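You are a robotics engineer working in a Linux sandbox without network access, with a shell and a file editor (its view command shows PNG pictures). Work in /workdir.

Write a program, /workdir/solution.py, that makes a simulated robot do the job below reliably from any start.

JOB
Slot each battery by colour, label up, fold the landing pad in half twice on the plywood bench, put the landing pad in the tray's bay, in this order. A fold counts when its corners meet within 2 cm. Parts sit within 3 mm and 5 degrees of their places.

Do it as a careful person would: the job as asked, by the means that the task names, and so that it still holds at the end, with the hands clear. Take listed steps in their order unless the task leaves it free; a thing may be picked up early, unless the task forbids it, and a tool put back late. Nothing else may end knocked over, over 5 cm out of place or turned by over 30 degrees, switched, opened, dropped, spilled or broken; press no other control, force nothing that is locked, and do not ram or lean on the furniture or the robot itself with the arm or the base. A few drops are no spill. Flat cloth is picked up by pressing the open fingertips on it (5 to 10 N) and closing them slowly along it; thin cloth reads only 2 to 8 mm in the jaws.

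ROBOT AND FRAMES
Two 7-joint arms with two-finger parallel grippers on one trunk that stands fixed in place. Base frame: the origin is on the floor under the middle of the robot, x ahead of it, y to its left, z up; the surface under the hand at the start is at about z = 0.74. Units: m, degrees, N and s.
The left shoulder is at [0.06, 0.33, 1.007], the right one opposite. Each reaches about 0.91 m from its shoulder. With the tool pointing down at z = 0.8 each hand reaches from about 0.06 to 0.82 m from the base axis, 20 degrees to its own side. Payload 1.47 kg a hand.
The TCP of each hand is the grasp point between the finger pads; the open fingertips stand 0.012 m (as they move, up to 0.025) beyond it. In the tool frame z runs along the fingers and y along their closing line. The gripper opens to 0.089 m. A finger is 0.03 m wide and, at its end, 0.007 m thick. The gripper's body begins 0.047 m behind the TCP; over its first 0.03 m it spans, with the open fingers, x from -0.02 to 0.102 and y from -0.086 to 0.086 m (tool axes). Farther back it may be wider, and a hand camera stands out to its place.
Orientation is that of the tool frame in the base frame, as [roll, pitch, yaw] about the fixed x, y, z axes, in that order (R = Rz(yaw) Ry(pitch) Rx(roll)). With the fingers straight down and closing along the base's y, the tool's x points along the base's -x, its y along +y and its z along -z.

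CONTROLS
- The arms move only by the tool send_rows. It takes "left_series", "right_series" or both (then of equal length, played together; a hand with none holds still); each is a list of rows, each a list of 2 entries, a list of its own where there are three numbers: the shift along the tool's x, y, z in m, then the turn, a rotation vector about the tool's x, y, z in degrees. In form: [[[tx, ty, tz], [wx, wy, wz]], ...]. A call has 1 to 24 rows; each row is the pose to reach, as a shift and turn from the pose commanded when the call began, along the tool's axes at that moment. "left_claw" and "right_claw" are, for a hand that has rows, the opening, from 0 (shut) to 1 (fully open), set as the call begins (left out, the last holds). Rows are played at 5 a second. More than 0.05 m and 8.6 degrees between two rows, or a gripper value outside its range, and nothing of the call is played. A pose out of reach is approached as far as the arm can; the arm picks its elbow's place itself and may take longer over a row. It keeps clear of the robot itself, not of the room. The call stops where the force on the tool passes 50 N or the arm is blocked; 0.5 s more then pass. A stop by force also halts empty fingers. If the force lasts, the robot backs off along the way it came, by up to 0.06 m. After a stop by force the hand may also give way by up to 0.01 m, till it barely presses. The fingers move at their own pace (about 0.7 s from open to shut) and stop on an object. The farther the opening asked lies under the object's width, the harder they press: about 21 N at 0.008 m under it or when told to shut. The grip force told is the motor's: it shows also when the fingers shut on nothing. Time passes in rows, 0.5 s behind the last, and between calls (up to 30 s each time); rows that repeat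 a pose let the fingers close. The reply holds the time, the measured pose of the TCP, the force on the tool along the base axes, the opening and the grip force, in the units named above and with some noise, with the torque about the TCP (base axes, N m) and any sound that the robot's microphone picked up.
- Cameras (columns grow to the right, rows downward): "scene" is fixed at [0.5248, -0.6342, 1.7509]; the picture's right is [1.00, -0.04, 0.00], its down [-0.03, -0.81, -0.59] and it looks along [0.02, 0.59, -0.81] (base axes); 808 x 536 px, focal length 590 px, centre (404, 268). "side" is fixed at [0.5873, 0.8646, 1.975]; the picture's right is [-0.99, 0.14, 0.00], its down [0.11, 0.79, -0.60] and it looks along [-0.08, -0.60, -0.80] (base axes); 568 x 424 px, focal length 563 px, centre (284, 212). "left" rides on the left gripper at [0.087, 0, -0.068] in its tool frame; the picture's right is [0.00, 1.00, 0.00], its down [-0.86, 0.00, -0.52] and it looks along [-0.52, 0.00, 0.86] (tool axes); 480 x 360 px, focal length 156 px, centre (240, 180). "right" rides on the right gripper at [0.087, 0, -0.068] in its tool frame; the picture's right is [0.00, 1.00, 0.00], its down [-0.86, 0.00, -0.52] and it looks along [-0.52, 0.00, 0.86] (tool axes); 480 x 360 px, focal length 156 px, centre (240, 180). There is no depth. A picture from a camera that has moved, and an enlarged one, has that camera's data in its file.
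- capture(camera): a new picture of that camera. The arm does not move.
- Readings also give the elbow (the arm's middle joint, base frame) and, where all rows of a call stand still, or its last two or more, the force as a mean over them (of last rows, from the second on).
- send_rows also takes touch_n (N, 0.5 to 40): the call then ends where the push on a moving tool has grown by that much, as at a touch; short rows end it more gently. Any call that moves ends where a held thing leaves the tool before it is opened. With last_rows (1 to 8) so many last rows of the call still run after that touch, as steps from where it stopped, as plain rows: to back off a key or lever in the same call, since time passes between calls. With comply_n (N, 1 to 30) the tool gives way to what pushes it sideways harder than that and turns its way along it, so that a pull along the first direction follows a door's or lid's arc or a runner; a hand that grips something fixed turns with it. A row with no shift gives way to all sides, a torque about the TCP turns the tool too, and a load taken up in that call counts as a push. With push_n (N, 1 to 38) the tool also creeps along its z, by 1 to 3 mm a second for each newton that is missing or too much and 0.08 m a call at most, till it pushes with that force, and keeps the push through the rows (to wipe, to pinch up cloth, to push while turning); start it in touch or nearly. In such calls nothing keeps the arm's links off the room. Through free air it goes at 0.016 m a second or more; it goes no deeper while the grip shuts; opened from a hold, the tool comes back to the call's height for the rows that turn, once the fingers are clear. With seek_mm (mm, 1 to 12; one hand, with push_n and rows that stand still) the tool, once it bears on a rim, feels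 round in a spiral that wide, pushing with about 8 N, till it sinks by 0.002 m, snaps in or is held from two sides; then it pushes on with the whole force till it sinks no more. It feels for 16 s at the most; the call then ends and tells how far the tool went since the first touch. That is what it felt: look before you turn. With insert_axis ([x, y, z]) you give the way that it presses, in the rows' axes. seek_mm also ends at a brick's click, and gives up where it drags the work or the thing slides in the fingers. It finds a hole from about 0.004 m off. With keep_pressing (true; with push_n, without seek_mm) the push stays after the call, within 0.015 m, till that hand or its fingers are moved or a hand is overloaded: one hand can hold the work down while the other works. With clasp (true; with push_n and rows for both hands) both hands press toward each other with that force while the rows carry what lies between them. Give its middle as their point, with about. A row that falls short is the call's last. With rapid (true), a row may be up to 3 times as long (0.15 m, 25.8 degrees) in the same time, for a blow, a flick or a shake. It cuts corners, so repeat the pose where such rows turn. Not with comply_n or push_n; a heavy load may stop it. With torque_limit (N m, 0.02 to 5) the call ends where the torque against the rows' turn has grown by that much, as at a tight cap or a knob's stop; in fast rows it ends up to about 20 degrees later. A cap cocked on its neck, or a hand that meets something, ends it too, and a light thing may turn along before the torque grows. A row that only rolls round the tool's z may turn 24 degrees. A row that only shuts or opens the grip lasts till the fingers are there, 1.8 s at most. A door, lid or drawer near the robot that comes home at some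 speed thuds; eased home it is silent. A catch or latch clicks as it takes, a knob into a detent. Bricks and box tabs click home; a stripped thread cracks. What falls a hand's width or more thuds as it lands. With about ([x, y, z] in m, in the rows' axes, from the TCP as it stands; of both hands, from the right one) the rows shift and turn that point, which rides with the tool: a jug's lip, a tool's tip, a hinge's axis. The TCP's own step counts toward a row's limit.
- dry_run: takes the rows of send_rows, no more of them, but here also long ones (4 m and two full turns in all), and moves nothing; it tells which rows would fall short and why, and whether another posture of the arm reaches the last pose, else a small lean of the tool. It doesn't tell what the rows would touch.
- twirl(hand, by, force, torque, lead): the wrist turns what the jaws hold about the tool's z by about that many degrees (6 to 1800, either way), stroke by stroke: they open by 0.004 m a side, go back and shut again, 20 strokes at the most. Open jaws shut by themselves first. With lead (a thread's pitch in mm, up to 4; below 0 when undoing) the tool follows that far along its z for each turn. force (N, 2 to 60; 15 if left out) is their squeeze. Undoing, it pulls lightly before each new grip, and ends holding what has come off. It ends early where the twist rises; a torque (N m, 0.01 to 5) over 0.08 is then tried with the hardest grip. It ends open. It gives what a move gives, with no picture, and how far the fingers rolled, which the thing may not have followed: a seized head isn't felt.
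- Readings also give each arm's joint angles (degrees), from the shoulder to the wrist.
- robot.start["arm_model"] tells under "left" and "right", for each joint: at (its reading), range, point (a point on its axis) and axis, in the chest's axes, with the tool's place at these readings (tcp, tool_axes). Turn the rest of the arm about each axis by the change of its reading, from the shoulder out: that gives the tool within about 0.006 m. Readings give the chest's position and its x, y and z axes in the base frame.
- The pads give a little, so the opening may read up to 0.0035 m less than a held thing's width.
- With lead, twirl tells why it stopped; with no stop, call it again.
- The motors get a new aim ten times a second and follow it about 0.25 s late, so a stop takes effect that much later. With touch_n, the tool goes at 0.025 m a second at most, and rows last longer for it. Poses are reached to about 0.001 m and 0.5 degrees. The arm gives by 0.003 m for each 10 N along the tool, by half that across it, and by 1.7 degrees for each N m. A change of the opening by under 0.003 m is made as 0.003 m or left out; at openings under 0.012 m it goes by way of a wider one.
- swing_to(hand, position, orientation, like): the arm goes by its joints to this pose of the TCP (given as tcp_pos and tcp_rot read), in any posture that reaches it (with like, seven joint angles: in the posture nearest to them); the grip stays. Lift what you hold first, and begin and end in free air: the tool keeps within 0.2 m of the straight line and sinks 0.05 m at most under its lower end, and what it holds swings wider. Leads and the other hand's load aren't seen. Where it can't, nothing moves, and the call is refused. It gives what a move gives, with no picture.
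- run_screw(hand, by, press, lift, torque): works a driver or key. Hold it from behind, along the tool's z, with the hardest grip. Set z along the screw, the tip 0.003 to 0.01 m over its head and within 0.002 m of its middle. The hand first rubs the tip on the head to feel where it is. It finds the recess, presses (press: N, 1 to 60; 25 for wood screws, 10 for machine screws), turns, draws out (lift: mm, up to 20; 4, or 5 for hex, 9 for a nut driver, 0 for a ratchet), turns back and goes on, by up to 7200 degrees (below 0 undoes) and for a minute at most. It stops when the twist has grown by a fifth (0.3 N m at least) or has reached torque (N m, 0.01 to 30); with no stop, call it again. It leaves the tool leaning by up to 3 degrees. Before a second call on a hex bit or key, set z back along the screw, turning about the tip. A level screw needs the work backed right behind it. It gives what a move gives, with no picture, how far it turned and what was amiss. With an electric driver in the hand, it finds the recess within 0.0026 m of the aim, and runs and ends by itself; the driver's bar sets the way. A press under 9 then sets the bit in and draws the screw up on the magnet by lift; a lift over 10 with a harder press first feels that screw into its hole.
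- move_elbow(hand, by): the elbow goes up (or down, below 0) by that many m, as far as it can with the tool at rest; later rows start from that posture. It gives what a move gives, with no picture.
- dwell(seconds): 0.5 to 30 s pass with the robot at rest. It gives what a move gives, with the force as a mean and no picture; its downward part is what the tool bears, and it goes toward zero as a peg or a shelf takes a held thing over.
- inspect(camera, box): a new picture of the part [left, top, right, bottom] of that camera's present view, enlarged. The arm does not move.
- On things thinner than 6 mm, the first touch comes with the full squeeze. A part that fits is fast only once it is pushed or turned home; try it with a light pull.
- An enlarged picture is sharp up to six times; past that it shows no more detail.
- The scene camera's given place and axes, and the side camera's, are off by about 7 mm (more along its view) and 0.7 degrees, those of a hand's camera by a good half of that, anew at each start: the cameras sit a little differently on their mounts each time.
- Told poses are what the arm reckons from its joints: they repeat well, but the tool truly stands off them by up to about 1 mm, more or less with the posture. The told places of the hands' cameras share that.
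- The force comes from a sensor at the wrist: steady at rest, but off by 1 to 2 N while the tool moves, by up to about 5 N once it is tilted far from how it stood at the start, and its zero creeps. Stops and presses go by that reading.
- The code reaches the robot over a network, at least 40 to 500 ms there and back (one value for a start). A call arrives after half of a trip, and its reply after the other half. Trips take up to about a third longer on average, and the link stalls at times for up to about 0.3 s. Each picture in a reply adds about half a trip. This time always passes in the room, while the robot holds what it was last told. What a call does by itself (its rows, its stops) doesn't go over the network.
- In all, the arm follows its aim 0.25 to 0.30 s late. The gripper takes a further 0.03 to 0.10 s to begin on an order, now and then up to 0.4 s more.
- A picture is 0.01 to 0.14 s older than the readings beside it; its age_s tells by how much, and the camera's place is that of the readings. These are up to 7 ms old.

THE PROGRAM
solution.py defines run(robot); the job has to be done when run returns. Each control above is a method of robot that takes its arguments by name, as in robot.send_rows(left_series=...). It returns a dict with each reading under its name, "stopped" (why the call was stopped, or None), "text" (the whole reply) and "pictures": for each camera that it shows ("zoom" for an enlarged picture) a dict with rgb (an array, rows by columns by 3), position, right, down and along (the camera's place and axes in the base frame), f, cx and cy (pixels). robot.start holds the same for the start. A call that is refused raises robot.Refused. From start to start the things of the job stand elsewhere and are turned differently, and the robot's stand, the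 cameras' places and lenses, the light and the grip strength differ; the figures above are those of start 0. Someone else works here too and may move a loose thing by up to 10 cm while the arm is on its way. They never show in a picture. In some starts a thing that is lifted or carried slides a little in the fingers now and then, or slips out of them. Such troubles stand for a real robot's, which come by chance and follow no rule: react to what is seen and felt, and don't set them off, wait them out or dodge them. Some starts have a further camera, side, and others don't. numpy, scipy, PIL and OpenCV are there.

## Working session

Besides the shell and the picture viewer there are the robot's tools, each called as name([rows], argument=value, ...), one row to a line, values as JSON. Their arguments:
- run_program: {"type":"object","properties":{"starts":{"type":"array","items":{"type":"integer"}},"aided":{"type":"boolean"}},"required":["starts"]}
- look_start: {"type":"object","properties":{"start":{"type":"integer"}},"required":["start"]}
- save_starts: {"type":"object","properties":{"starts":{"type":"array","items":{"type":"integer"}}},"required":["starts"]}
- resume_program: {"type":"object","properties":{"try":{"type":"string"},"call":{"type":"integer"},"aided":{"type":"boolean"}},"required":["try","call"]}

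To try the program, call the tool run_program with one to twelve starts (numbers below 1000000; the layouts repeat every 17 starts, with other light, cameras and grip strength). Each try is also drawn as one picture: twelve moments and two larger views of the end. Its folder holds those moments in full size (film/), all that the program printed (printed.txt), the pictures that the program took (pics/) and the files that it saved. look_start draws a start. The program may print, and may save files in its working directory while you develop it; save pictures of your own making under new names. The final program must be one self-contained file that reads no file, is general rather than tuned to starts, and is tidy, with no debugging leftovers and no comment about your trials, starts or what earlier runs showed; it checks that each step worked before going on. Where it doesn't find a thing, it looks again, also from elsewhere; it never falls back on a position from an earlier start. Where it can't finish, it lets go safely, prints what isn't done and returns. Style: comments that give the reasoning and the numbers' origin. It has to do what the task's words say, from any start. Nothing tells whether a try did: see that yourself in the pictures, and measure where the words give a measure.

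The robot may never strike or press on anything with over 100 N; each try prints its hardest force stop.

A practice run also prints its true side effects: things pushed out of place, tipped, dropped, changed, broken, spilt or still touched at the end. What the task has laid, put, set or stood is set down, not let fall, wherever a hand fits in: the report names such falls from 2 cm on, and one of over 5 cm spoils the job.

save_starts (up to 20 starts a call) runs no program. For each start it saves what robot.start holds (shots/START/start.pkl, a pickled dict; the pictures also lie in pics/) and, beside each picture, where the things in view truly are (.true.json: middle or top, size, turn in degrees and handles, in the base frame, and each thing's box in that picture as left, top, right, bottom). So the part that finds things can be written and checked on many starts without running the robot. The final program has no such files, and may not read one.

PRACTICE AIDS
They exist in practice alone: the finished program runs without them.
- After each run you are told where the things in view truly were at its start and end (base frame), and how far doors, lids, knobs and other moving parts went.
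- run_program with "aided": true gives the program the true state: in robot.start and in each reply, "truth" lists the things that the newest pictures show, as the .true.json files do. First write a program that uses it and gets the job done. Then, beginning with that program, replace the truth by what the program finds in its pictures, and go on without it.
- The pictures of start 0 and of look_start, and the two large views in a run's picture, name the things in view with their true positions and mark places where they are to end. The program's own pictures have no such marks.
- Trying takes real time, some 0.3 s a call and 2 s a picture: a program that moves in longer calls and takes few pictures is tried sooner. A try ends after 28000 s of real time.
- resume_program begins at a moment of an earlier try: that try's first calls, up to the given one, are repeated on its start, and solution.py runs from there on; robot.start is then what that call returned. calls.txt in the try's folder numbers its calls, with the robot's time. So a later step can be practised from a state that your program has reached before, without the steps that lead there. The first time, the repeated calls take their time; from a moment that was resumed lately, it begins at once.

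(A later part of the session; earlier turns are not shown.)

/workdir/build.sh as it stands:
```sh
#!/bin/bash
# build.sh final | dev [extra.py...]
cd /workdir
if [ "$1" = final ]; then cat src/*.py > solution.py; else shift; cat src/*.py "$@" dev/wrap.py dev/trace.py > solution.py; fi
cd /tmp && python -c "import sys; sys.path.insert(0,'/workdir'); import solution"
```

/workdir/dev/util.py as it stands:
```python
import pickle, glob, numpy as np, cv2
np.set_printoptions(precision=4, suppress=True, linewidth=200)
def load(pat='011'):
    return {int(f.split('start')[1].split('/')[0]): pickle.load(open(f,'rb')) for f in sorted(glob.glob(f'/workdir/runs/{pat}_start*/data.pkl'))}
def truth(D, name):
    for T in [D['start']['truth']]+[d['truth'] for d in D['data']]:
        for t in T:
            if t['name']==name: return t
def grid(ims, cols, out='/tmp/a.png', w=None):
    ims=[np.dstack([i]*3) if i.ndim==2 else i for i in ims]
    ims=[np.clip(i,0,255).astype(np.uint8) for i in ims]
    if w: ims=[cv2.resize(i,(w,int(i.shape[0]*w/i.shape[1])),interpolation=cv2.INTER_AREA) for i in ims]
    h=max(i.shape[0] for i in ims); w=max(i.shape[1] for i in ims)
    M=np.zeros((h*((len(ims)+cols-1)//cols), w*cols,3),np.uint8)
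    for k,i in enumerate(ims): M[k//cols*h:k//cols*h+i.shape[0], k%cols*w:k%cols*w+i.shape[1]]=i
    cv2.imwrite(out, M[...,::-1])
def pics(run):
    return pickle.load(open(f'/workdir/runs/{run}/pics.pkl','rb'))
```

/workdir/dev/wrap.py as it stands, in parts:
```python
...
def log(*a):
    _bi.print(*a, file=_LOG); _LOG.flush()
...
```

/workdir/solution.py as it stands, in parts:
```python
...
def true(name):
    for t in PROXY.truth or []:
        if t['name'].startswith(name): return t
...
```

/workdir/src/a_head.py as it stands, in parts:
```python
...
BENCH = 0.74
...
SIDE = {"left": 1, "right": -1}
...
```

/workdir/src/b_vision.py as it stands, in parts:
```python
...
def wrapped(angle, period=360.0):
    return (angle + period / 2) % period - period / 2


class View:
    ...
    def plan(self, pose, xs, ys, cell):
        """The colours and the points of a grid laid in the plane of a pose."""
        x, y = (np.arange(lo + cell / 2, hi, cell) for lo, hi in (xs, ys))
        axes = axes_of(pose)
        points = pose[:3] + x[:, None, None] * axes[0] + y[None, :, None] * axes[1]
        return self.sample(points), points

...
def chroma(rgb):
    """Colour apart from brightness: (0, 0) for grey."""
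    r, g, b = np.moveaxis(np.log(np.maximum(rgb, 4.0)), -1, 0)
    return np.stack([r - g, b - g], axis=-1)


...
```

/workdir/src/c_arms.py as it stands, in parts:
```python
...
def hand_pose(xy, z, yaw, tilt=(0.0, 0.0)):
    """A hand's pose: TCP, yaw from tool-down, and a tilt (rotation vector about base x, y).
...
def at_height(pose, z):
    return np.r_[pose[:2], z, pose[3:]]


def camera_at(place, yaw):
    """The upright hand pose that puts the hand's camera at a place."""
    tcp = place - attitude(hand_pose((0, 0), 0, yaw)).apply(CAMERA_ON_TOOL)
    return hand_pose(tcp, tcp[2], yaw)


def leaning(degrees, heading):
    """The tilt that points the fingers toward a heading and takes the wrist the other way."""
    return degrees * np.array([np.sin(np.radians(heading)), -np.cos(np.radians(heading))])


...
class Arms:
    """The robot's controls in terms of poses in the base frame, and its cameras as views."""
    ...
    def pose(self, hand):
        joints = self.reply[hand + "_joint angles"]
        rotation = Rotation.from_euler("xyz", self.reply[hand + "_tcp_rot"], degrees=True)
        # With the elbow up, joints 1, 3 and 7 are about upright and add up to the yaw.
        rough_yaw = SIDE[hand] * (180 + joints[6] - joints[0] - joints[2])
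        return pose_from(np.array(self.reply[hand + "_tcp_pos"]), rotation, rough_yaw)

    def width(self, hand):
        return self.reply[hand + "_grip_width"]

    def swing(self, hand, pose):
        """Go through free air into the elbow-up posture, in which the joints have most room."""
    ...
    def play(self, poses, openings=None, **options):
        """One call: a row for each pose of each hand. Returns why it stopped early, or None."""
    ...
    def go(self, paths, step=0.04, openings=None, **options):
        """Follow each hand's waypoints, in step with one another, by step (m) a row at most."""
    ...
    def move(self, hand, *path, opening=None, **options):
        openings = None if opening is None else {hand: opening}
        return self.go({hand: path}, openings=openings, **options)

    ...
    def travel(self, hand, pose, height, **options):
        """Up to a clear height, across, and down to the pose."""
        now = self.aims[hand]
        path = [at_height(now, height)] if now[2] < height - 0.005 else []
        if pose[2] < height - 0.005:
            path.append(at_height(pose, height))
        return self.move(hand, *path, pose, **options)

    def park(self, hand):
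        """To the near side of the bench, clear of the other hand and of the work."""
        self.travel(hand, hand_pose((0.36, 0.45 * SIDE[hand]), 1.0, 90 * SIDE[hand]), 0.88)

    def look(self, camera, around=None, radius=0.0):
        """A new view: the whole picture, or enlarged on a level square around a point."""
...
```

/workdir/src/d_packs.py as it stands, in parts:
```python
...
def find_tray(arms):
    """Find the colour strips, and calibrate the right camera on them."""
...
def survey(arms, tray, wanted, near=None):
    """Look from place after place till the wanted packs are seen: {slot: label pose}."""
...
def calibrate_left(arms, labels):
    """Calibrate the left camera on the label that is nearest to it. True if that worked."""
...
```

View /tmp/a.png

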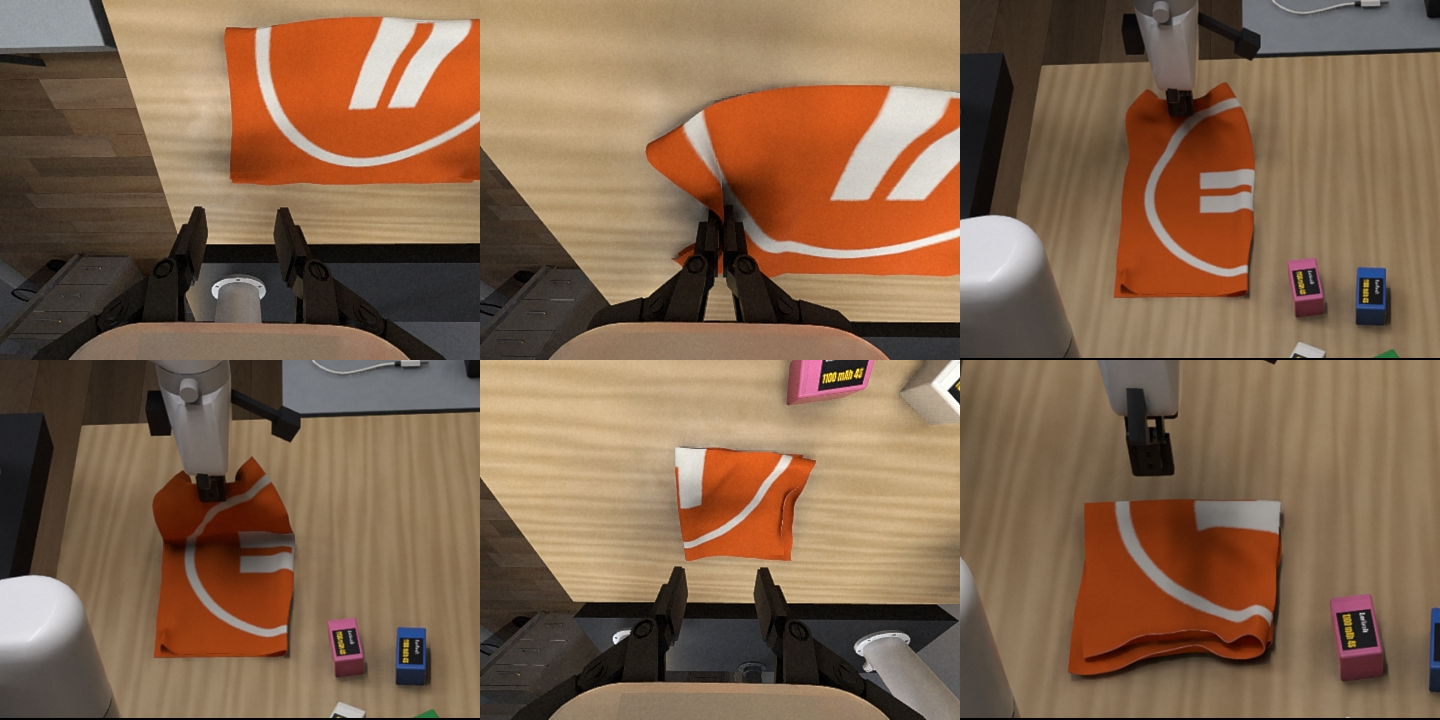

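```bash
cd /workdir && for r in 013_start1 014_start1 014_start12 010_start14 007_start14; do stat -c '%y %n' runs/$r/solution.py runs/$r/printed.txt runs/$r/film.png; done; nproc; python - <<'E'
import json
for s in range(17):
    T={t['name']:t for t in json.load(open(f'/workdir/shots/{s}/pics/000_scene.true.json'))['things']}
    p=T.get('landing pad'); tr=T.get('grey field tray')
    pk=[t['centre'][:2] for n,t in T.items() if 'flight' in n]
    print(s, p and p['centre'][:2], p and [c[:2] for c in p['own_corners']], tr and tr['centre'][:2], 'packs ymax', max(pk,key=lambda c:c[1]) if pk else None)
E
```

```text
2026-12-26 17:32:45.344527449 +0000 runs/013_start1/solution.py
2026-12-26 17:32:45.877411983 +0000 runs/013_start1/printed.txt
1970-01-01 00:00:00.000000000 +0000 runs/013_start1/film.png
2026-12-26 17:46:00.286713993 +0000 runs/014_start1/solution.py
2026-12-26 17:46:00.895635501 +0000 runs/014_start1/printed.txt
1970-01-01 00:00:00.000000000 +0000 runs/014_start1/film.png
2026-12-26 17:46:38.421880149 +0000 runs/014_start12/solution.py
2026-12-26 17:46:38.997995918 +0000 runs/014_start12/printed.txt
1970-01-01 00:00:00.000000000 +0000 runs/014_start12/film.png
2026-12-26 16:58:39.779784534 +0000 runs/010_start14/solution.py
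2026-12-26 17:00:22.382857845 +0000 runs/010_start14/printed.txt
1970-01-01 00:00:00.000000000 +0000 runs/010_start14/film.png
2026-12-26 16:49:10.990326603 +0000 runs/007_start14/solution.py
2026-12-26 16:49:21.830826266 +0000 runs/007_start14/printed.txt
1970-01-01 00:00:00.000000000 +0000 runs/007_start14/film.png
2
0 [0.728, 0.26] [[0.603, 0.454], [0.539, 0.133], [0.864, 0.073], [0.789, 0.272]] [0.67, -0.35] packs ymax [0.662, 0.009]
1 [0.607, 0.151] [[0.469, 0.334], [0.428, 0.01], [0.757, -0.026], [0.668, 0.167]] [0.67, -0.45] packs ymax [0.633, -0.063]
2 [0.62, 0.303] [[0.458, 0.467], [0.461, 0.14], [0.791, 0.148], [0.677, 0.327]] [0.67, -0.35] packs ymax [0.615, 0.042]
3 [0.607, 0.132] [[0.43, 0.278], [0.464, -0.048], [0.796, -0.003], [0.66, 0.16]] None packs ymax [0.533, -0.056]
4 [0.671, 0.148] [[0.517, 0.318], [0.507, -0.009], [0.837, -0.014], [0.73, 0.169]] [0.67, -0.45] packs ymax [0.651, -0.054]
5 [0.617, 0.171] [[0.452, 0.332], [0.462, 0.005], [0.792, 0.02], [0.674, 0.196]] [0.67, -0.4] packs ymax [0.64, -0.029]
6 [0.719, 0.181] [[0.604, 0.38], [0.525, 0.063], [0.847, -0.012], [0.782, 0.19]] [0.67, -0.45] packs ymax [0.571, -0.061]
7 [0.699, 0.296] [[0.526, 0.448], [0.553, 0.122], [0.881, 0.154], [0.755, 0.324]] [0.67, -0.35] packs ymax [0.518, 0.018]
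8 [0.683, 0.241] [[0.545, 0.425], [0.504, 0.101], [0.832, 0.064], [0.744, 0.257]] [0.67, -0.35] packs ymax [0.637, 0.04]
9 [0.697, 0.206] [[0.58, 0.404], [0.503, 0.086], [0.825, 0.014], [0.759, 0.215]] [0.67, -0.4] packs ymax [0.639, -0.023]
10 [0.682, 0.2] [[0.487, 0.322], [0.566, 0.004], [0.885, 0.089], [0.733, 0.237]] [0.67, -0.4] packs ymax [0.66, -0.048]
11 [0.626, 0.127] [[0.451, 0.276], [0.483, -0.05], [0.811, -0.012], [0.682, 0.156]] None packs ymax [0.608, -0.072]
12 [0.735, 0.343] [[0.577, 0.51], [0.575, 0.183], [0.905, 0.186], [0.793, 0.367]] [0.72, -0.25] packs ymax [0.573, 0.136]
13 [0.696, 0.274] [[0.552, 0.453], [0.522, 0.127], [0.851, 0.102], [0.756, 0.292]] [0.67, -0.3] packs ymax [0.639, 0.076]
14 [0.6, 0.225] [[0.468, 0.414], [0.416, 0.091], [0.743, 0.043], [0.661, 0.239]] [0.67, -0.4] packs ymax [0.577, -0.002]
15 [0.697, 0.306] [[0.537, 0.472], [0.536, 0.145], [0.866, 0.149], [0.755, 0.33]] [0.67, -0.35] packs ymax [0.635, 0.04]
16 [0.601, 0.171] [[0.435, 0.331], [0.447, 0.003], [0.777, 0.021], [0.658, 0.197]] [0.67, -0.45] packs ymax [0.532, -0.066]
```

```bash
cd /workdir && cat runs/005_start14/printed.txt | cut -c1-250; ls runs/005_start14/pics; python - <<'E'
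import sys,glob; sys.path.insert(0,'dev')
from util import *
fs=[f for f in sorted(glob.glob('runs/005_start14/pics/*.png')) if int(f.split('/')[-1][:3])>15]
ims=[cv2.imread(f)[...,::-1].copy() for f in fs]
for i,f in zip(ims,fs): cv2.putText(i,f.split('/')[-1],(3,20),0,0.6,(0,255,255))
grid(ims[:12],4,w=380)
E
```

```text
   q [7.3, 26.6, -6.7, 105.1, 3.9, 48.6, -91.6] [34.1, 46.4, -3.0, 71.9, 2.3, 62.1, -59.2] None
laid own [[0.62, 0.332, 0.805], [0.62, 0.008, 0.804], [0.352, 0.002, 0.741], [0.361, 0.337, 0.741]] open 0.81 top 0.816 {'centre': [0.511, 0.167, 0.751]}
   q [8.3, -7.6, -6.5, 161.3, -1.9, 26.2, -86.2] [49.0, 17.1, -0.5, 129.0, -0.1, 33.6, -41.6] None
over own [[0.371, 0.332, 0.76], [0.371, 0.008, 0.759], [0.352, 0.002, 0.741], [0.36, 0.337, 0.741]] open 0.49 top 0.771 {'centre': [0.431, 0.167, 0.743]}
 t 36.6 left [0.3716, 0.3188, 0.7709] [-179.9, 0.0, -90.3] F [-0.1, -0.1, 0.2] w 0.0021 28.2 stop None []
open own [[0.355, 0.335, 0.741], [0.36, 0.007, 0.743], [0.352, 0.002, 0.741], [0.36, 0.337, 0.741]] open 0.5 top 0.755 {'centre': [0.431, 0.167, 0.742]}
up own [[0.355, 0.335, 0.741], [0.36, 0.007, 0.743], [0.352, 0.002, 0.741], [0.36, 0.337, 0.741]] open 0.5 top 0.755 {'centre': [0.431, 0.167, 0.742]}
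 own [[0.355, 0.335, 0.741], [0.36, 0.007, 0.743], [0.352, 0.002, 0.741], [0.36, 0.337, 0.741]] open 0.5 top 0.755 {'centre': [0.431, 0.167, 0.742]}
019_right.json
019_right.png
025_scene.json
025_scene.png
026_side.json
026_side.png
027_left.json
027_left.png
028_right.json
028_right.png
030_left.json
030_left.png
031_right.json
031_right.png
035_left.json
035_left.png
037_left.json
037_left.png
038_right.json
038_right.png
039_side.json
039_side.png
040_zoom.json
040_zoom.png
```

View /tmp/a.png

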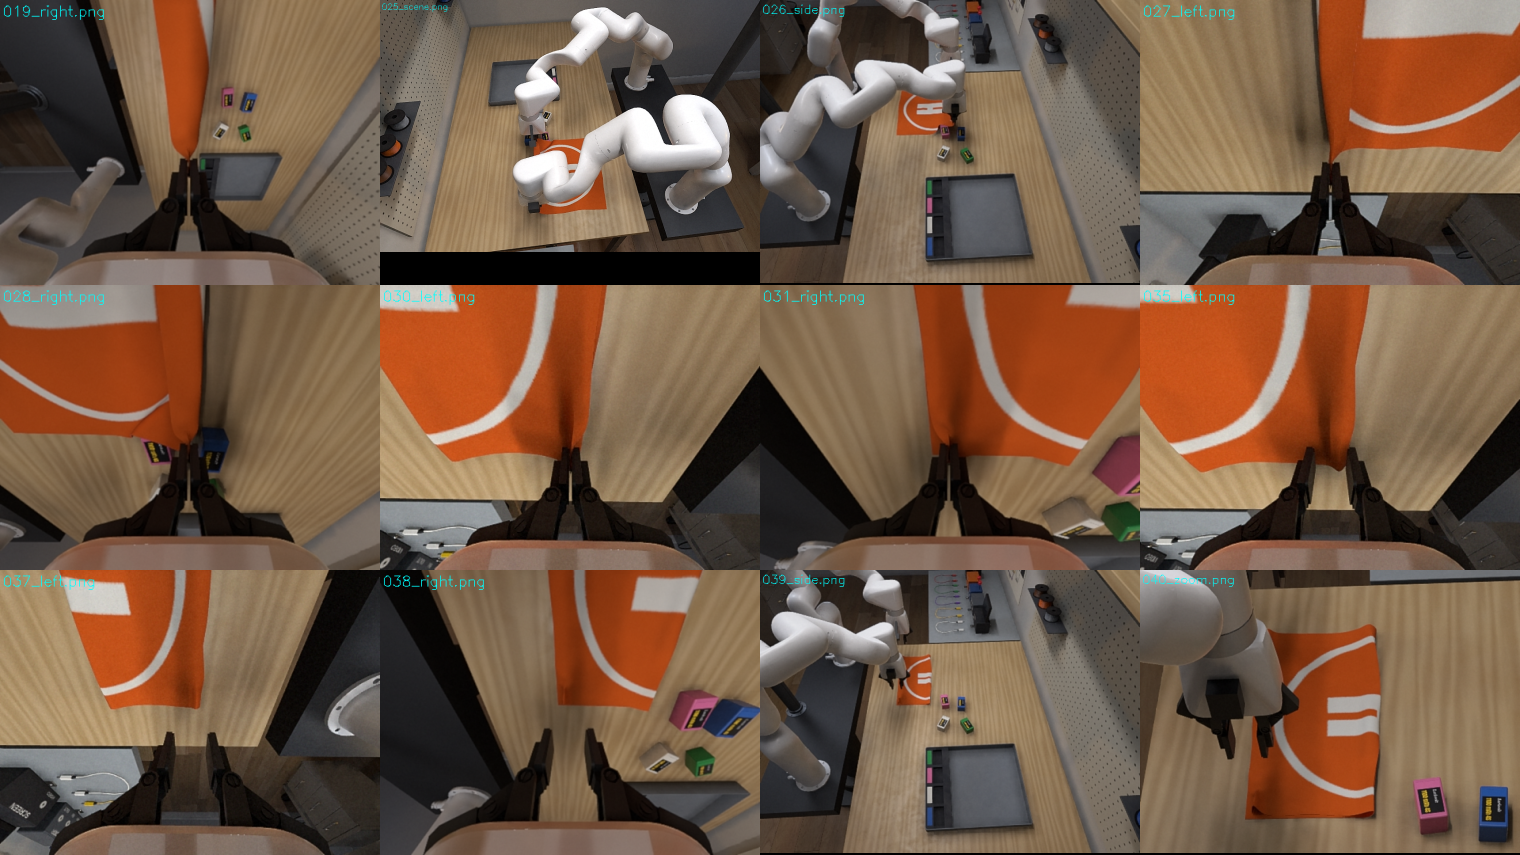

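```bash
cd /workdir && cat > dev/p0.py <<'E'
# ---------------------------------------------------------------- the landing pad (experiments)
PAD = 0.33
CLOTH = BENCH + 0.001

def unit(heading):
    return np.array([np.cos(np.radians(heading)), np.sin(np.radians(heading))])

def orange(rgb):
    c = chroma(rgb)
    return (c[..., 0] > 0.52) & (c[..., 1] < -0.55) & (rgb[..., 0] > 60)

def cloth_in(view, z=CLOTH):
    rgb, points = view.plan(np.array([0, 0, z, 0, 0]), (0.2, 1.0), (-0.7, 0.62), 0.0015)
    mask = cv2.morphologyEx(orange(rgb).astype(np.uint8), cv2.MORPH_OPEN, np.ones((2, 2)))
    count, parts = cv2.connectedComponents(cv2.dilate(mask, np.ones((21, 21))))
    if count < 2: return None
    parts = parts * mask
    return points[parts == 1 + np.bincount(parts.ravel())[1:].argmax()][:, :2]

def extreme(points, heading):
    return points[np.argmax(points @ unit(heading))]

def tips_beyond(opening):
    return np.interp(opening, (0.03, 0.04, 0.06, 0.068, 0.089), (0.0255, 0.024, 0.021, 0.019, 0.013))

def pinch(arms, poses, opening, sweep=None, floor=BENCH, force=7, steps=None):
    """poses: {hand: pose} of the open hand; sweep: {hand: xy} the shift while closing"""
    low = {h: at_height(p, floor + tips_beyond(opening) + 0.005) for h, p in poses.items()}
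    arms.go({h: [p] for h, p in low.items()}, step=0.02, openings={h: opening for h in poses})
    steps = steps or max(3, int(np.ceil(opening / 0.01)))
    for k in range(steps + 1):
        rows = {}
        for h in poses:
            p = at_height(poses[h], arms.aims[h][2])
            if sweep: p[:2] += np.array(sweep[h]) * k / steps
            rows[h] = [p] * (3 if k == 0 else 2)
        arms.play(rows, {h: opening * (1 - k / steps) for h in poses}, push_n=force)
        for h in poses: arms.aims[h][2] = arms.pose(h)[2]

def holds(arms, hand):
    return arms.width(hand) > 0.0008

def padlog(arms, tag, cam=None):
    if cam: arms.robot.capture(camera=cam)
    t = true('landing')
    if t is None: log('@@', tag, 'none'); return
    C = np.array(t['own_corners'])
    d = lambda a, b: round(1000 * np.linalg.norm(C[a] - C[b]))
    log('@@', tag, (C * 1000).round().astype(int).tolist(), 'open', t['lies_open'], 'top', t['top_z'], 'c', t['centre'],
        'd03,d12', d(0, 3), d(1, 2), 'max', max(d(a, b) for a in range(4) for b in range(4)))
    return C

def prelude(robot):
    arms = Arms(robot)
    arms.swing("left", hand_pose((0.36, 0.45), 1.0, 90))
    tray = find_tray(arms)
    labels = survey(arms, tray, range(4))
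    calibrate_left(arms, labels)
    log('mounts', arms.mounts)
    return arms, tray, labels

def layout():
    import json
    c = [t for t in PROXY.start['truth'] if t['name'].startswith('landing')][0]['centre'][:2]
    table = [[0.728,0.26],[0.607,0.151],[0.62,0.303],[0.607,0.132],[0.671,0.148],[0.617,0.171],[0.719,0.181],[0.699,0.296],[0.683,0.241],[0.697,0.206],[0.682,0.2],[0.626,0.127],[0.735,0.343],[0.696,0.274],[0.6,0.225],[0.697,0.306],[0.601,0.171]]
    return int(np.argmin(np.linalg.norm(np.array(table) - c, axis=1)))

def near_corners(arms):
    arms.travel("left", camera_at(np.array([0.58, 0.15, 1.14]), 90), 1.0)
    points = cloth_in(arms.look("left"))
    yaw = wrapped(cv2.minAreaRect(points.astype(np.float32))[2], 90)
    A, B = extreme(points, yaw + 135), extreme(points, yaw - 135)
    C = padlog(arms, 'flat'); log('   corner err', (A - C[0, :2]) * 1000, (B - C[1, :2]) * 1000)
    return A, B

def both(xy, z, half, yaws=(90, -90), turn=0.0):
    d = half * unit(90 + turn)
    return {"left": hand_pose(np.array(xy) + d, z, yaws[0] + turn), "right": hand_pose(np.array(xy) - d, z, yaws[1] + turn)}

def follow(arms, stations, step=0.025, **kw):
    return arms.go({h: [s[h] for s in stations] for h in SIDE}, step=step, **kw)

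def fold1(arms, yc, V):
    A, B = near_corners(arms)
    yaw = np.degrees(np.arctan2(*(A - B)[::-1])) - 90
    w, inset, side = V.get('w1', 0.027), V.get('in1', 0.015), V.get('side1', 0.016)
    yaws = V.get('yaws1', (90, -90))
    half = np.linalg.norm(A - B) / 2 - side
    mid = (A + B) / 2 + inset * unit(yaw)
    arms.go({h: [p] for h, p in both(mid, 0.86, half, yaws, yaw).items()}, openings={h: w for h in SIDE})
    sweep = {h: unit(yaw) * V.get('sweep1', 0) for h in SIDE}
    pinch(arms, both(mid, 0.86, half, yaws, yaw), w, sweep)
    x0 = V.get('x0', 0.36)
    at = lambda x, z, y=yc, turn=0.0: both((x, y), z, half, yaws, turn)
    follow(arms, [both(mid, 0.8, half, yaws, yaw)], step=0.02)
    log('   widths', arms.width('left'), arms.width('right'))
    follow(arms, [at(x0, 1.11)], step=0.035)
    arms.robot.dwell(seconds=1)
    padlog(arms, 'hang', 'left')
    follow(arms, [at(x0, 1.085), at(x0 + 0.03, 1.05), at(x0 + 0.22, 0.86), at(x0 + 0.26, 0.83), at(x0 + 0.2, 0.87), at(x0 + 0.12, 0.87)])
    free = {}
    for h in SIDE:
        points = cloth_in(arms.look(h))
        free[h] = extreme(points, SIDE[h] * 150)
    C = padlog(arms, 'laid'); log('   corner err', (free['left'] - C[3, :2]) * 1000, (free['right'] - C[2, :2]) * 1000)
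    A, B = free['left'], free['right']
    turn = np.degrees(np.arctan2(*(A - B)[::-1])) - 90
    x, y = (A + B) / 2 + V.get('land1', 0.015) * unit(turn) + V.get('shift1', 0) * unit(turn + 90)
    follow(arms, [at(x + 0.03, 0.82, y, turn), at(x, 0.785, y, turn)])
    follow(arms, [at(x, V.get('z1', 0.771), y, turn)], step=0.006)
    if V.get('unpinch'):
        for o in (0, 0.012, 0.024, 0.036):
            arms.play({h: [arms.aims[h]] * 2 for h in SIDE}, {h: o for h in SIDE}, push_n=V['unpinch'])
            for h in SIDE: arms.aims[h][2] = arms.pose(h)[2]
    else:
        arms.play({h: [arms.aims[h]] * 3 for h in SIDE}, {h: V.get('open1', w + 0.005) for h in SIDE})
    follow(arms, [at(x, 0.88, y, turn)], step=0.02)
    arms.look('right'); arms.park('right')
    arms.move('left', camera_at(np.r_[x + 0.07, y - 0.02, 1.0], 90))
    view = arms.look('left', np.r_[x + 0.07, y, BENCH], (0.12, 0.2))
    padlog(arms, 'fold1')
    return A, B, cloth_in(view)

def fold2(arms, A, B, points, V):
    turn = np.degrees(np.arctan2(*(A - B)[::-1])) - 90
    ex, ey = unit(turn), unit(turn + 90)
    w, out = V.get('w2', 0.06), V.get('out2', 0.008)
    xm = ((A + B) / 2 @ ex) + V.get('xm', 0.075)
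    band = points[np.abs(points @ ex - xm) < 0.015] @ ey
    left, right = band.max(), B @ ey
    inner = left + out - w
    at = lambda y, z, tilt=0: hand_pose(xm * ex + y * ey, z, 180 + turn, leaning(tilt, turn + 90))
    arms.travel('left', at(inner + w / 2, 0.80), 0.86, opening=w)
    pinch(arms, {'left': at(inner + w / 2, 0.8)}, w, {'left': -ey * w / 2})
    arms.move('left', at(inner - 0.005, 0.81), step=0.015)
    log('   width', arms.width('left'))
    padlog(arms, 'lift2', 'left')
    end = right + V.get('land2', 0.045)
    mid = (inner + end) / 2
    tilt = V.get('tilt2', 0); top = V.get('top2', 0.875); z = V.get('z2', 0.774)
    arms.move('left', at(inner - 0.05, top - 0.015), at(mid, top, tilt / 3), at(end + 0.05, top - 0.03, tilt * 2 / 3), at(end, z + 0.016, tilt), step=0.025)
    arms.move('left', at(end, z, tilt), step=0.008)
    padlog(arms, 'over2', 'left')
    arms.play({'left': [arms.aims['left']] * 2}, {'left': V.get('open2', w - 0.005)})
    arms.move('left', at(end, 0.87), step=0.03)
    c = xm * ex + (right + 0.08) * ey
    arms.move('left', camera_at(np.r_[c, 0.98], 180))
    arms.look('left', np.r_[c, BENCH], 0.12)
    arms.move('left', camera_at(np.r_[c + (-0.02, -0.14), 0.93], 120))
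    arms.look('left', np.r_[c, BENCH], 0.12)
    padlog(arms, 'fold2')
TRACE = []
E
cat > dev/x2.py <<'E'
VARIANTS = {
 1: dict(),
 3: dict(unpinch=3, w2=0.04, out2=0.005, land2=0.03),
 4: dict(w1=0.04, in1=0.022, land1=0.022, w2=0.05, out2=0.005, land2=0.04),
 5: dict(w1=0.045, in1=0.018, sweep1=0.0225, land1=0.035, w2=0.06, tilt2=35, z2=0.775, land2=0.04),
 9: dict(yaws1=(180, -180), w1=0.03, in1=0.014, side1=0.02, w2=0.04, out2=0.005, tilt2=35, land2=0.025),
 10: dict(side1=0.04, w2=0.075, land2=0.06),
 14: dict(shift1=-0.007, open1=0.05, xm=0.055),
 16: dict(w1=0.02, in1=0.011, w2=0.05, out2=0.005, xm=0.04, land2=0.04),
}
def DEV(robot):
    V = VARIANTS[layout()]; log(V)
    arms, tray, labels = prelude(robot)
    yc = max(0.1, max(l[1] for l in labels.values()) + 0.21)
    A, B, points = fold1(arms, yc, V)
    fold2(arms, A, B, points, V)
E
./build.sh dev dev/p0.py dev/x2.py
```

```text
(no output)
```

run_program(starts=[1,3,4,5,9,10,14,16], aided=true)

```text
start 1: the program ran to its end; ended at 116 s after 79 calls; force stops 0; side effects: none; picture: runs/015_start1/film.png
truly, at the start (base frame, m): green flight pack middle [0.621, -0.187, 0.756], turned -103.0 degrees; pink flight pack middle [0.532, -0.118, 0.756], turned -58.0 degrees; white flight pack middle [0.527, -0.215, 0.756], turned -88.0 degrees; blue flight pack middle [0.633, -0.063, 0.756], turned -109.0 degrees; landing pad middle [0.607, 0.151, 0.741], its own corners [[0.469, 0.334, 0.741], [0.428, 0.01, 0.741], [0.757, -0.026, 0.741], [0.668, 0.167, 0.741]], 88% lying open; plywood bench top [0.625, -0.325, 0.74], turned -90.0 degrees; tray's bay top [0.714, -0.45, 0.744], turned -90.0 degrees; grey field tray middle [0.67, -0.45, 0.758], turned -90.0 degrees
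truly, at the end (base frame, m): green flight pack middle [0.621, -0.187, 0.756], turned -103.0 degrees; pink flight pack middle [0.532, -0.118, 0.756], turned -58.0 degrees; white flight pack middle [0.527, -0.215, 0.756], turned -88.0 degrees; blue flight pack middle [0.633, -0.063, 0.756], turned -109.0 degrees; landing pad middle [0.437, 0.041, 0.744], its own corners [[0.365, -0.046, 0.758], [0.357, -0.037, 0.742], [0.348, -0.038, 0.741], [0.363, -0.038, 0.753]], 26% lying open; plywood bench top [0.625, -0.325, 0.74], turned -90.0 degrees; tray's bay top [0.714, -0.45, 0.744], turned -90.0 degrees; grey field tray middle [0.67, -0.45, 0.758], turned -90.0 degrees

start 3: the program ran to its end; ended at 114 s after 80 calls; force stops 0; side effects: none; picture: runs/015_start3/film.png
truly, at the start (base frame, m): green flight pack middle [0.614, -0.195, 0.756], turned -85.0 degrees; pink flight pack middle [0.533, -0.056, 0.757], turned -74.0 degrees; white flight pack middle [0.551, -0.185, 0.756], turned -79.0 degrees; blue flight pack middle [0.621, -0.062, 0.756], turned -89.0 degrees; landing pad middle [0.607, 0.132, 0.741], its own corners [[0.43, 0.278, 0.741], [0.464, -0.048, 0.741], [0.796, -0.003, 0.741], [0.66, 0.16, 0.741]], 89% lying open; plywood bench top [0.625, -0.325, 0.74], turned -90.0 degrees; tray's bay top [0.714, -0.45, 0.744], turned -90.0 degrees
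truly, at the end (base frame, m): green flight pack middle [0.614, -0.195, 0.756], turned -85.0 degrees; pink flight pack middle [0.531, -0.054, 0.756], turned -71.0 degrees; white flight pack middle [0.551, -0.185, 0.756], turned -79.0 degrees; blue flight pack middle [0.621, -0.062, 0.756], turned -89.0 degrees; landing pad middle [0.427, 0.281, 0.751], its own corners [[0.392, 0.407, 0.727], [0.373, 0.281, 0.742], [0.563, 0.208, 0.741], [0.443, 0.332, 0.741]], 33% lying open; plywood bench top [0.625, -0.325, 0.74], turned -90.0 degrees; tray's bay top [0.714, -0.45, 0.744], turned -90.0 degrees; grey field tray middle [0.67, -0.45, 0.758], turned -90.0 degrees; white lead middle [0.6, 0.535, 0.742]; white plug middle [0.698, 0.495, 0.746], turned -90.0 degrees

start 4: the program ran to its end; ended at 136 s after 79 calls; force stops 0; side effects: none; picture: runs/015_start4/film.png
truly, at the start (base frame, m): green flight pack middle [0.646, -0.225, 0.756], turned -112.0 degrees; pink flight pack middle [0.568, -0.121, 0.756], turned -112.0 degrees; white flight pack middle [0.572, -0.218, 0.756], turned -120.0 degrees; blue flight pack middle [0.651, -0.054, 0.756], turned -75.0 degrees; landing pad middle [0.671, 0.148, 0.741], its own corners [[0.517, 0.318, 0.741], [0.507, -0.009, 0.741], [0.837, -0.014, 0.741], [0.73, 0.169, 0.741]], 88% lying open; plywood bench top [0.625, -0.325, 0.74], turned -90.0 degrees; tray's bay top [0.714, -0.45, 0.744], turned -90.0 degrees; grey field tray middle [0.67, -0.45, 0.758], turned -90.0 degrees
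truly, at the end (base frame, m): green flight pack middle [0.646, -0.225, 0.756], turned -112.0 degrees; pink flight pack middle [0.568, -0.121, 0.756], turned -112.0 degrees; white flight pack middle [0.572, -0.218, 0.756], turned -120.0 degrees; blue flight pack middle [0.651, -0.054, 0.756], turned -75.0 degrees; landing pad middle [0.429, 0.046, 0.744], its own corners [[0.323, -0.01, 0.741], [0.358, -0.051, 0.745], [0.355, -0.037, 0.741], [0.361, -0.016, 0.768]], 28% lying open; plywood bench top [0.625, -0.325, 0.74], turned -90.0 degrees; tray's bay top [0.714, -0.45, 0.744], turned -90.0 degrees; grey field tray middle [0.67, -0.45, 0.758], turned -90.0 degrees

start 5: the program ran to its end; ended at 117 s after 81 calls; force stops 0; side effects: none; picture: runs/015_start5/film.png
truly, at the start (base frame, m): green flight pack middle [0.632, -0.166, 0.756], turned -82.0 degrees; pink flight pack middle [0.542, -0.04, 0.756], turned -106.0 degrees; white flight pack middle [0.557, -0.144, 0.756], turned -87.0 degrees; blue flight pack middle [0.64, -0.029, 0.756], turned -72.0 degrees; landing pad middle [0.617, 0.171, 0.741], its own corners [[0.452, 0.332, 0.741], [0.462, 0.005, 0.741], [0.792, 0.02, 0.741], [0.674, 0.196, 0.741]], 89% lying open; plywood bench top [0.625, -0.275, 0.74], turned -90.0 degrees; tray's bay top [0.714, -0.4, 0.744], turned -90.0 degrees; grey field tray middle [0.67, -0.4, 0.758], turned -90.0 degrees
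truly, at the end (base frame, m): green flight pack middle [0.632, -0.166, 0.756], turned -82.0 degrees; pink flight pack middle [0.542, -0.04, 0.756], turned -106.0 degrees; white flight pack middle [0.557, -0.144, 0.756], turned -87.0 degrees; blue flight pack middle [0.64, -0.029, 0.756], turned -72.0 degrees; landing pad middle [0.438, 0.064, 0.746], its own corners [[0.381, -0.029, 0.765], [0.372, -0.012, 0.743], [0.35, -0.016, 0.741], [0.362, 0.018, 0.77]], 27% lying open; plywood bench top [0.625, -0.275, 0.74], turned -90.0 degrees; tray's bay top [0.714, -0.4, 0.744], turned -90.0 degrees; grey field tray middle [0.67, -0.4, 0.758], turned -90.0 degrees

start 9: the program ran to its end; ended at 120 s after 77 calls; force stops 0; side effects: none; picture: runs/015_start9/film.png
truly, at the start (base frame, m): green flight pack middle [0.628, -0.166, 0.756], turned -98.0 degrees; pink flight pack middle [0.574, -0.06, 0.756], turned -69.0 degrees; white flight pack middle [0.532, -0.152, 0.756], turned -82.0 degrees; blue flight pack middle [0.639, -0.023, 0.756], turned -81.0 degrees; landing pad middle [0.697, 0.206, 0.741], its own corners [[0.58, 0.404, 0.741], [0.503, 0.086, 0.741], [0.825, 0.014, 0.741], [0.759, 0.215, 0.741]], 88% lying open; plywood bench top [0.625, -0.275, 0.74], turned -90.0 degrees; tray's bay top [0.714, -0.4, 0.744], turned -90.0 degrees; grey field tray middle [0.67, -0.4, 0.758], turned -90.0 degrees
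truly, at the end (base frame, m): green flight pack middle [0.628, -0.166, 0.756], turned -98.0 degrees; pink flight pack middle [0.574, -0.06, 0.756], turned -69.0 degrees; white flight pack middle [0.532, -0.152, 0.756], turned -82.0 degrees; blue flight pack middle [0.639, -0.023, 0.756], turned -81.0 degrees; landing pad middle [0.444, 0.079, 0.746], its own corners [[0.372, 0.014, 0.763], [0.388, -0.016, 0.747], [0.4, -0.012, 0.741], [0.469, 0.068, 0.744]], 26% lying open; plywood bench top [0.625, -0.275, 0.74], turned -90.0 degrees; tray's bay top [0.714, -0.4, 0.744], turned -90.0 degrees; grey field tray middle [0.67, -0.4, 0.758], turned -90.0 degrees

start 10: the program ran to its end; ended at 125 s after 59 calls; force stops 0; side effects: landing pad is still touched; picture: runs/015_start10/film.png
truly, at the start (base frame, m): green flight pack middle [0.656, -0.137, 0.756], turned -112.0 degrees; pink flight pack middle [0.53, -0.078, 0.756], turned -102.0 degrees; white flight pack middle [0.553, -0.178, 0.756], turned -111.0 degrees; blue flight pack middle [0.66, -0.048, 0.756], turned -76.0 degrees; landing pad middle [0.682, 0.2, 0.741], its own corners [[0.487, 0.322, 0.741], [0.566, 0.004, 0.741], [0.885, 0.089, 0.741], [0.733, 0.237, 0.741]], 89% lying open; plywood bench top [0.625, -0.275, 0.74], turned -90.0 degrees; tray's bay top [0.714, -0.4, 0.744], turned -90.0 degrees; grey field tray middle [0.67, -0.4, 0.758], turned -90.0 degrees
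truly, at the end (base frame, m): green flight pack middle [0.656, -0.137, 0.756], turned -112.0 degrees; pink flight pack middle [0.53, -0.078, 0.756], turned -102.0 degrees; white flight pack middle [0.553, -0.178, 0.756], turned -111.0 degrees; blue flight pack middle [0.66, -0.048, 0.756], turned -76.0 degrees; landing pad middle [0.434, 0.033, 0.76], its own corners [[0.41, 0.024, 0.742], [0.442, 0.035, 0.859], [0.327, 0.04, 0.741], [0.425, 0.028, 0.744]], 23% lying open; plywood bench top [0.625, -0.275, 0.74], turned -90.0 degrees; tray's bay top [0.714, -0.4, 0.744], turned -90.0 degrees; white lead middle [0.6, 0.585, 0.742]; white plug middle [0.698, 0.545, 0.746], turned -90.0 degrees; white plug middle [0.698, 0.625, 0.746], turned -90.0 degrees
) else _run)(PROXY)
    ~~~~~~~~~~~~~~~~~~~~~~~~~~~~~~~~~~~~~^^^^^^^
  File "solution.py", line 918, in DEV
    A, B, points = fold1(arms, yc, V)
                   ~~~~~^^^^^^^^^^^^^
  File "solution.py", line 855, in fold1
    free[h] = extreme(points, SIDE[h] * 150)
              ~~~~~~~^^^^^^^^^^^^^^^^^^^^^^^
  File "solution.py", line 772, in extreme
    return points[np.argmax(points @ unit(heading))]
                            ~~~~~~~^~~~~~~~~~~~~~~
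ValueError: matmul: Input operand 0 does not have enough dimensions (has 0, gufunc core with signature (n?,k),(k,m?)->(n?,m?) requires 1)

start 14: the program ran to its end; ended at 79 s after 48 calls; force stops 0; side effects: landing pad is still touched; picture: runs/015_start14/film.png
truly, at the start (base frame, m): green flight pack middle [0.667, -0.139, 0.756], turned -65.0 degrees; pink flight pack middle [0.577, -0.002, 0.756], turned -84.0 degrees; white flight pack middle [0.567, -0.124, 0.756], turned -118.0 degrees; blue flight pack middle [0.652, -0.018, 0.756], turned -95.0 degrees; landing pad middle [0.6, 0.225, 0.741], its own corners [[0.468, 0.414, 0.741], [0.416, 0.091, 0.741], [0.743, 0.043, 0.741], [0.661, 0.239, 0.741]], 88% lying open; plywood bench top [0.625, -0.275, 0.74], turned -90.0 degrees; tray's bay top [0.714, -0.4, 0.744], turned -90.0 degrees; grey field tray middle [0.67, -0.4, 0.758], turned -90.0 degrees
truly, at the end (base frame, m): green flight pack middle [0.667, -0.139, 0.756], turned -65.0 degrees; pink flight pack middle [0.577, -0.002, 0.756], turned -84.0 degrees; white flight pack middle [0.567, -0.124, 0.756], turned -118.0 degrees; blue flight pack middle [0.652, -0.018, 0.756], turned -95.0 degrees; landing pad middle [0.441, 0.348, 0.757], its own corners [[0.468, 0.367, 0.848], [0.356, 0.407, 0.743], [0.531, 0.228, 0.741], [0.345, 0.413, 0.741]], 30% lying open; plywood bench top [0.625, -0.275, 0.74], turned -90.0 degrees; tray's bay top [0.714, -0.4, 0.744], turned -90.0 degrees; white lead middle [0.6, 0.585, 0.742]; white plug middle [0.698, 0.545, 0.746], turned -90.0 degrees; white plug middle [0.698, 0.625, 0.746], turned -90.0 degrees; yellow lead middle [0.6, 0.73, 0.742]; yellow plug middle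 [0.698, 0.69, 0.746], turned -90.0 degrees
) else _run)(PROXY)
    ~~~~~~~~~~~~~~~~~~~~~~~~~~~~~~~~~~~~~^^^^^^^
  File "solution.py", line 918, in DEV
    A, B, points = fold1(arms, yc, V)
                   ~~~~~^^^^^^^^^^^^^
  File "solution.py", line 855, in fold1
    free[h] = extreme(points, SIDE[h] * 150)
              ~~~~~~~^^^^^^^^^^^^^^^^^^^^^^^
  File "solution.py", line 772, in extreme
    return points[np.argmax(points @ unit(heading))]
                            ~~~~~~~^~~~~~~~~~~~~~~
ValueError: matmul: Input operand 0 does not have enough dimensions (has 0, gufunc core with signature (n?,k),(k,m?)->(n?,m?) requires 1)

start 16: the program ran to its end; ended at 142 s after 79 calls; force stops 0; side effects: none; picture: runs/015_start16/film.png
truly, at the start (base frame, m): green flight pack middle [0.624, -0.235, 0.756], turned -59.0 degrees; pink flight pack middle [0.532, -0.066, 0.756], turned -104.0 degrees; white flight pack middle [0.52, -0.178, 0.756], turned -109.0 degrees; blue flight pack middle [0.669, -0.097, 0.756], turned -101.0 degrees; landing pad middle [0.601, 0.171, 0.741], its own corners [[0.435, 0.331, 0.741], [0.447, 0.003, 0.741], [0.777, 0.021, 0.741], [0.658, 0.197, 0.741]], 88% lying open; plywood bench top [0.625, -0.325, 0.74], turned -90.0 degrees; tray's bay top [0.714, -0.45, 0.744], turned -90.0 degrees; grey field tray middle [0.67, -0.45, 0.758], turned -90.0 degrees
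truly, at the end (base frame, m): green flight pack middle [0.624, -0.235, 0.756], turned -59.0 degrees; pink flight pack middle [0.532, -0.066, 0.756], turned -104.0 degrees; white flight pack middle [0.52, -0.178, 0.756], turned -109.0 degrees; blue flight pack middle [0.669, -0.097, 0.756], turned -101.0 degrees; landing pad middle [0.593, 0.118, 0.746], its own corners [[0.45, 0.044, 0.761], [0.448, 0.002, 0.741], [0.779, 0.026, 0.741], [0.631, 0.157, 0.742]], 54% lying open; plywood bench top [0.625, -0.325, 0.74], turned -90.0 degrees; tray's bay top [0.714, -0.45, 0.744], turned -90.0 degrees; grey field tray middle [0.67, -0.45, 0.758], turned -90.0 degrees
```

```bash
cd /workdir; for s in 1 3 4 5 9 10 14 16; do echo "== $s"; grep -E '^\{|@@|   corner|   width|STOP' runs/015_start$s/log.txt | grep -v '@@ flat' | sed -E "s/ c \[[^]]*\]//; s/, /,/g" | cut -c1-200; done
```

```text
== 1
{}
   corner err [ 6.25 -2.75] [ 6.75 13.75]
   widths 0.0012 0.0012
@@ hang [[348,302,1076],[348,-29,1062],[362,-45,772],[364,292,768]] open 0.11 top 1.084 d03,d12 309 291 max 462
@@ laid [[470,302,835],[468,-30,822],[361,-45,741],[360,293,741]] open 0.57 top 0.845 d03,d12 145 135 max 376
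   corner err [4.25 0.75] [4.75 4.25]
@@ fold1 [[362,288,744],[357,-47,742],[347,-48,741],[361,294,741]] open 0.51 top 0.758 d03,d12 7 10 max 342
   width 0.0036
@@ lift2 [[370,258,813],[357,-39,742],[347,-40,741],[379,262,809]] open 0.45 top 0.814 d03,d12 11 10 max 311
@@ over2 [[362,18,767],[359,-37,742],[349,-38,741],[368,25,762]] open 0.26 top 0.782 d03,d12 10 10 max 69
@@ fold2 [[365,-46,758],[357,-37,742],[348,-38,741],[363,-38,753]] open 0.26 top 0.775 d03,d12 10 9 max 25
== 3
{'unpinch': 3,'w2': 0.04,'out2': 0.005,'land2': 0.03}
   corner err [ 6.25 -0.75] [-0.75 73.25]
   widths 0.0017 0.0
@@ hang [[360,283,1076],[339,286,750],[554,208,741],[425,274,771]] open 0.26 top 1.085 d03,d12 312 229 max 394
@@ laid [[479,282,835],[375,282,742],[563,206,741],[446,328,742]] open 0.29 top 0.845 d03,d12 109 203 max 203
   corner err [-80.25  40.75] [-191.25  -21.75]
@@ fold1 [[397,410,725],[373,281,742],[563,207,741],[443,332,741]] open 0.33 top 0.787 d03,d12 92 204 max 263
   width 0.0
@@ lift2 [[392,405,729],[373,281,742],[563,207,741],[443,331,741]] open 0.33 top 0.788 d03,d12 91 204 max 262
@@ over2 [[392,405,729],[373,281,742],[563,207,741],[443,331,741]] open 0.33 top 0.783 d03,d12 91 204 max 262
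@@ fold2 [[392,407,727],[373,281,742],[563,208,741],[443,332,741]] open 0.33 top 0.788 d03,d12 92 204 max 263
== 4
{'w1': 0.04,'in1': 0.022,'land1': 0.022,'w2': 0.05,'out2': 0.005,'land2': 0.04}
   corner err [ 3.25 -1.75] [ 4.25 40.25]
   widths 0.0019 0.0019
@@ hang [[354,297,1069],[329,-12,1060],[361,-27,784],[360,293,786]] open 0.09 top 1.094 d03,d12 283 278 max 432
@@ laid [[473,297,830],[449,-12,821],[358,-35,741],[363,296,741]] open 0.53 top 0.854 d03,d12 141 123 max 362
   corner err [ 2.75 -0.75] [3.25 4.75]
@@ fold1 [[358,274,742],[364,-53,741],[353,-39,741],[362,295,741]] open 0.48 top 0.761 d03,d12 21 18 max 348
   width 0.0029
@@ lift2 [[355,277,754],[363,-50,741],[354,-37,741],[396,281,763]] open 0.44 top 0.804 d03,d12 42 16 max 333
@@ over2 [[324,-10,741],[361,-51,741],[356,-37,741],[366,36,749]] open 0.28 top 0.77 d03,d12 63 15 max 88
@@ fold2 [[323,-10,741],[358,-51,745],[355,-37,741],[361,-16,768]] open 0.28 top 0.774 d03,d12 47 15 max 54
== 5
{'w1': 0.045,'in1': 0.018,'sweep1': 0.0225,'land1': 0.035,'w2': 0.06,'tilt2': 35,'z2': 0.775,'land2': 0.04}
   corner err [ 3.75 -2.25] [ 1.25 17.25]
   widths 0.002 0.0088
@@ hang [[359,339,1082],[348,15,1081],[355,-7,778],[365,322,771]] open 0.06 top 1.102 d03,d12 312 304 max 461
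@@ laid [[478,338,842],[468,15,841],[358,-8,741],[363,328,741]] open 0.55 top 0.862 d03,d12 153 150 max 380
   corner err [2.75 0.25] [3.25 3.25]
@@ fold1 [[378,322,743],[370,-4,742],[351,-9,741],[365,325,741]] open 0.51 top 0.759 d03,d12 13 20 max 334
   width 0.0032
@@ lift2 [[415,301,783],[372,-1,742],[351,-5,741],[403,302,779]] open 0.43 top 0.811 d03,d12 13 21 max 315
@@ over2 [[365,33,763],[373,0,745],[351,-5,741],[368,66,751]] open 0.27 top 0.801 d03,d12 35 23 max 74
@@ fold2 [[381,-29,765],[372,-12,743],[350,-16,741],[362,18,770]] open 0.27 top 0.793 d03,d12 51 22 max 51
== 9
{'yaws1': (180,-180),'w1': 0.03,'in1': 0.014,'side1': 0.02,'w2': 0.04,'out2': 0.005,'tilt2': 35,'land2': 0.025}
   corner err [ 4.75 -2.25] [3.75 2.25]
   widths 0.0015 0.0013
@@ hang [[334,319,1079],[344,20,1074],[404,-15,793],[352,313,753]] open 0.14 top 1.089 d03,d12 327 289 max 445
@@ laid [[454,320,839],[466,20,833],[416,-7,741],[352,307,742]] open 0.51 top 0.849 d03,d12 141 108 max 343
   corner err [ 12.25 -26.75] [-36.75  12.75]
@@ fold1 [[353,296,741],[380,-10,750],[400,-7,741],[353,308,741]] open 0.44 top 0.764 d03,d12 12 22 max 319
   width 0.0032
@@ lift2 [[361,298,788],[385,-10,748],[400,-7,741],[355,308,755]] open 0.43 top 0.801 d03,d12 35 17 max 319
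@@ over2 [[373,31,779],[388,-12,746],[400,-7,741],[472,76,745]] open 0.25 top 0.782 d03,d12 114 14 max 122
@@ fold2 [[372,14,763],[388,-16,747],[400,-12,741],[469,68,744]] open 0.26 top 0.777 d03,d12 113 14 max 117
== 10
{'side1': 0.04,'w2': 0.075,'land2': 0.06}
   corner err [ 6.25 -1.25] [-2.25 30.25]
   widths 0.0 0.0015
@@ hang [[385,-4,816],[329,36,1112],[314,45,776],[420,25,755]] open 0.18 top 1.112 d03,d12 76 336 max 369
== 14
{'shift1': -0.007,'open1': 0.05,'xm': 0.055}
   corner err [ 5.75 -3.25] [5.25 1.75]
   widths 0.0017 0.0
@@ hang [[352,374,1091],[353,405,754],[526,230,741],[331,419,768]] open 0.23 top 1.091 d03,d12 327 246 max 417
== 16
{'w1': 0.02,'in1': 0.011,'w2': 0.05,'out2': 0.005,'xm': 0.04,'land2': 0.04}
   corner err [ 5.75 -2.75] [ 2.75 16.25]
#42 80.8  [follow<fold1<DEV] {} l: [0.4512,0.3128,0.7959] [179.9,0.0,-88.1] F[-0.1,0.0,-0.2] w0.0/23.0 r: [0.4596,0.0348,0.7948] [-179.9,-0.1,91.9] F[0.3,0.1,0.3] w0.0/16.2 STOP row 2 (left hand): the
   widths 0.0 0.0
@@ hang [[433,331,741],[449,4,741],[777,21,741],[658,196,741]] open 0.87 top 0.752 d03,d12 262 328 max 463
@@ laid [[433,331,741],[449,4,741],[777,21,741],[658,196,741]] open 0.87 top 0.752 d03,d12 262 328 max 463
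   corner err [-221.75  132.25] [-324.25  -13.75]
@@ fold1 [[433,331,741],[449,4,741],[777,21,741],[658,196,741]] open 0.87 top 0.752 d03,d12 262 328 max 463
   width 0.0092
@@ lift2 [[440,285,794],[448,5,741],[777,21,741],[658,195,741]] open 0.82 top 0.8 d03,d12 242 329 max 431
@@ over2 [[458,60,757],[448,2,741],[779,26,741],[631,156,742]] open 0.53 top 0.776 d03,d12 198 332 max 332
@@ fold2 [[450,44,761],[448,2,741],[779,26,741],[631,157,742]] open 0.54 top 0.774 d03,d12 214 332 max 332
```

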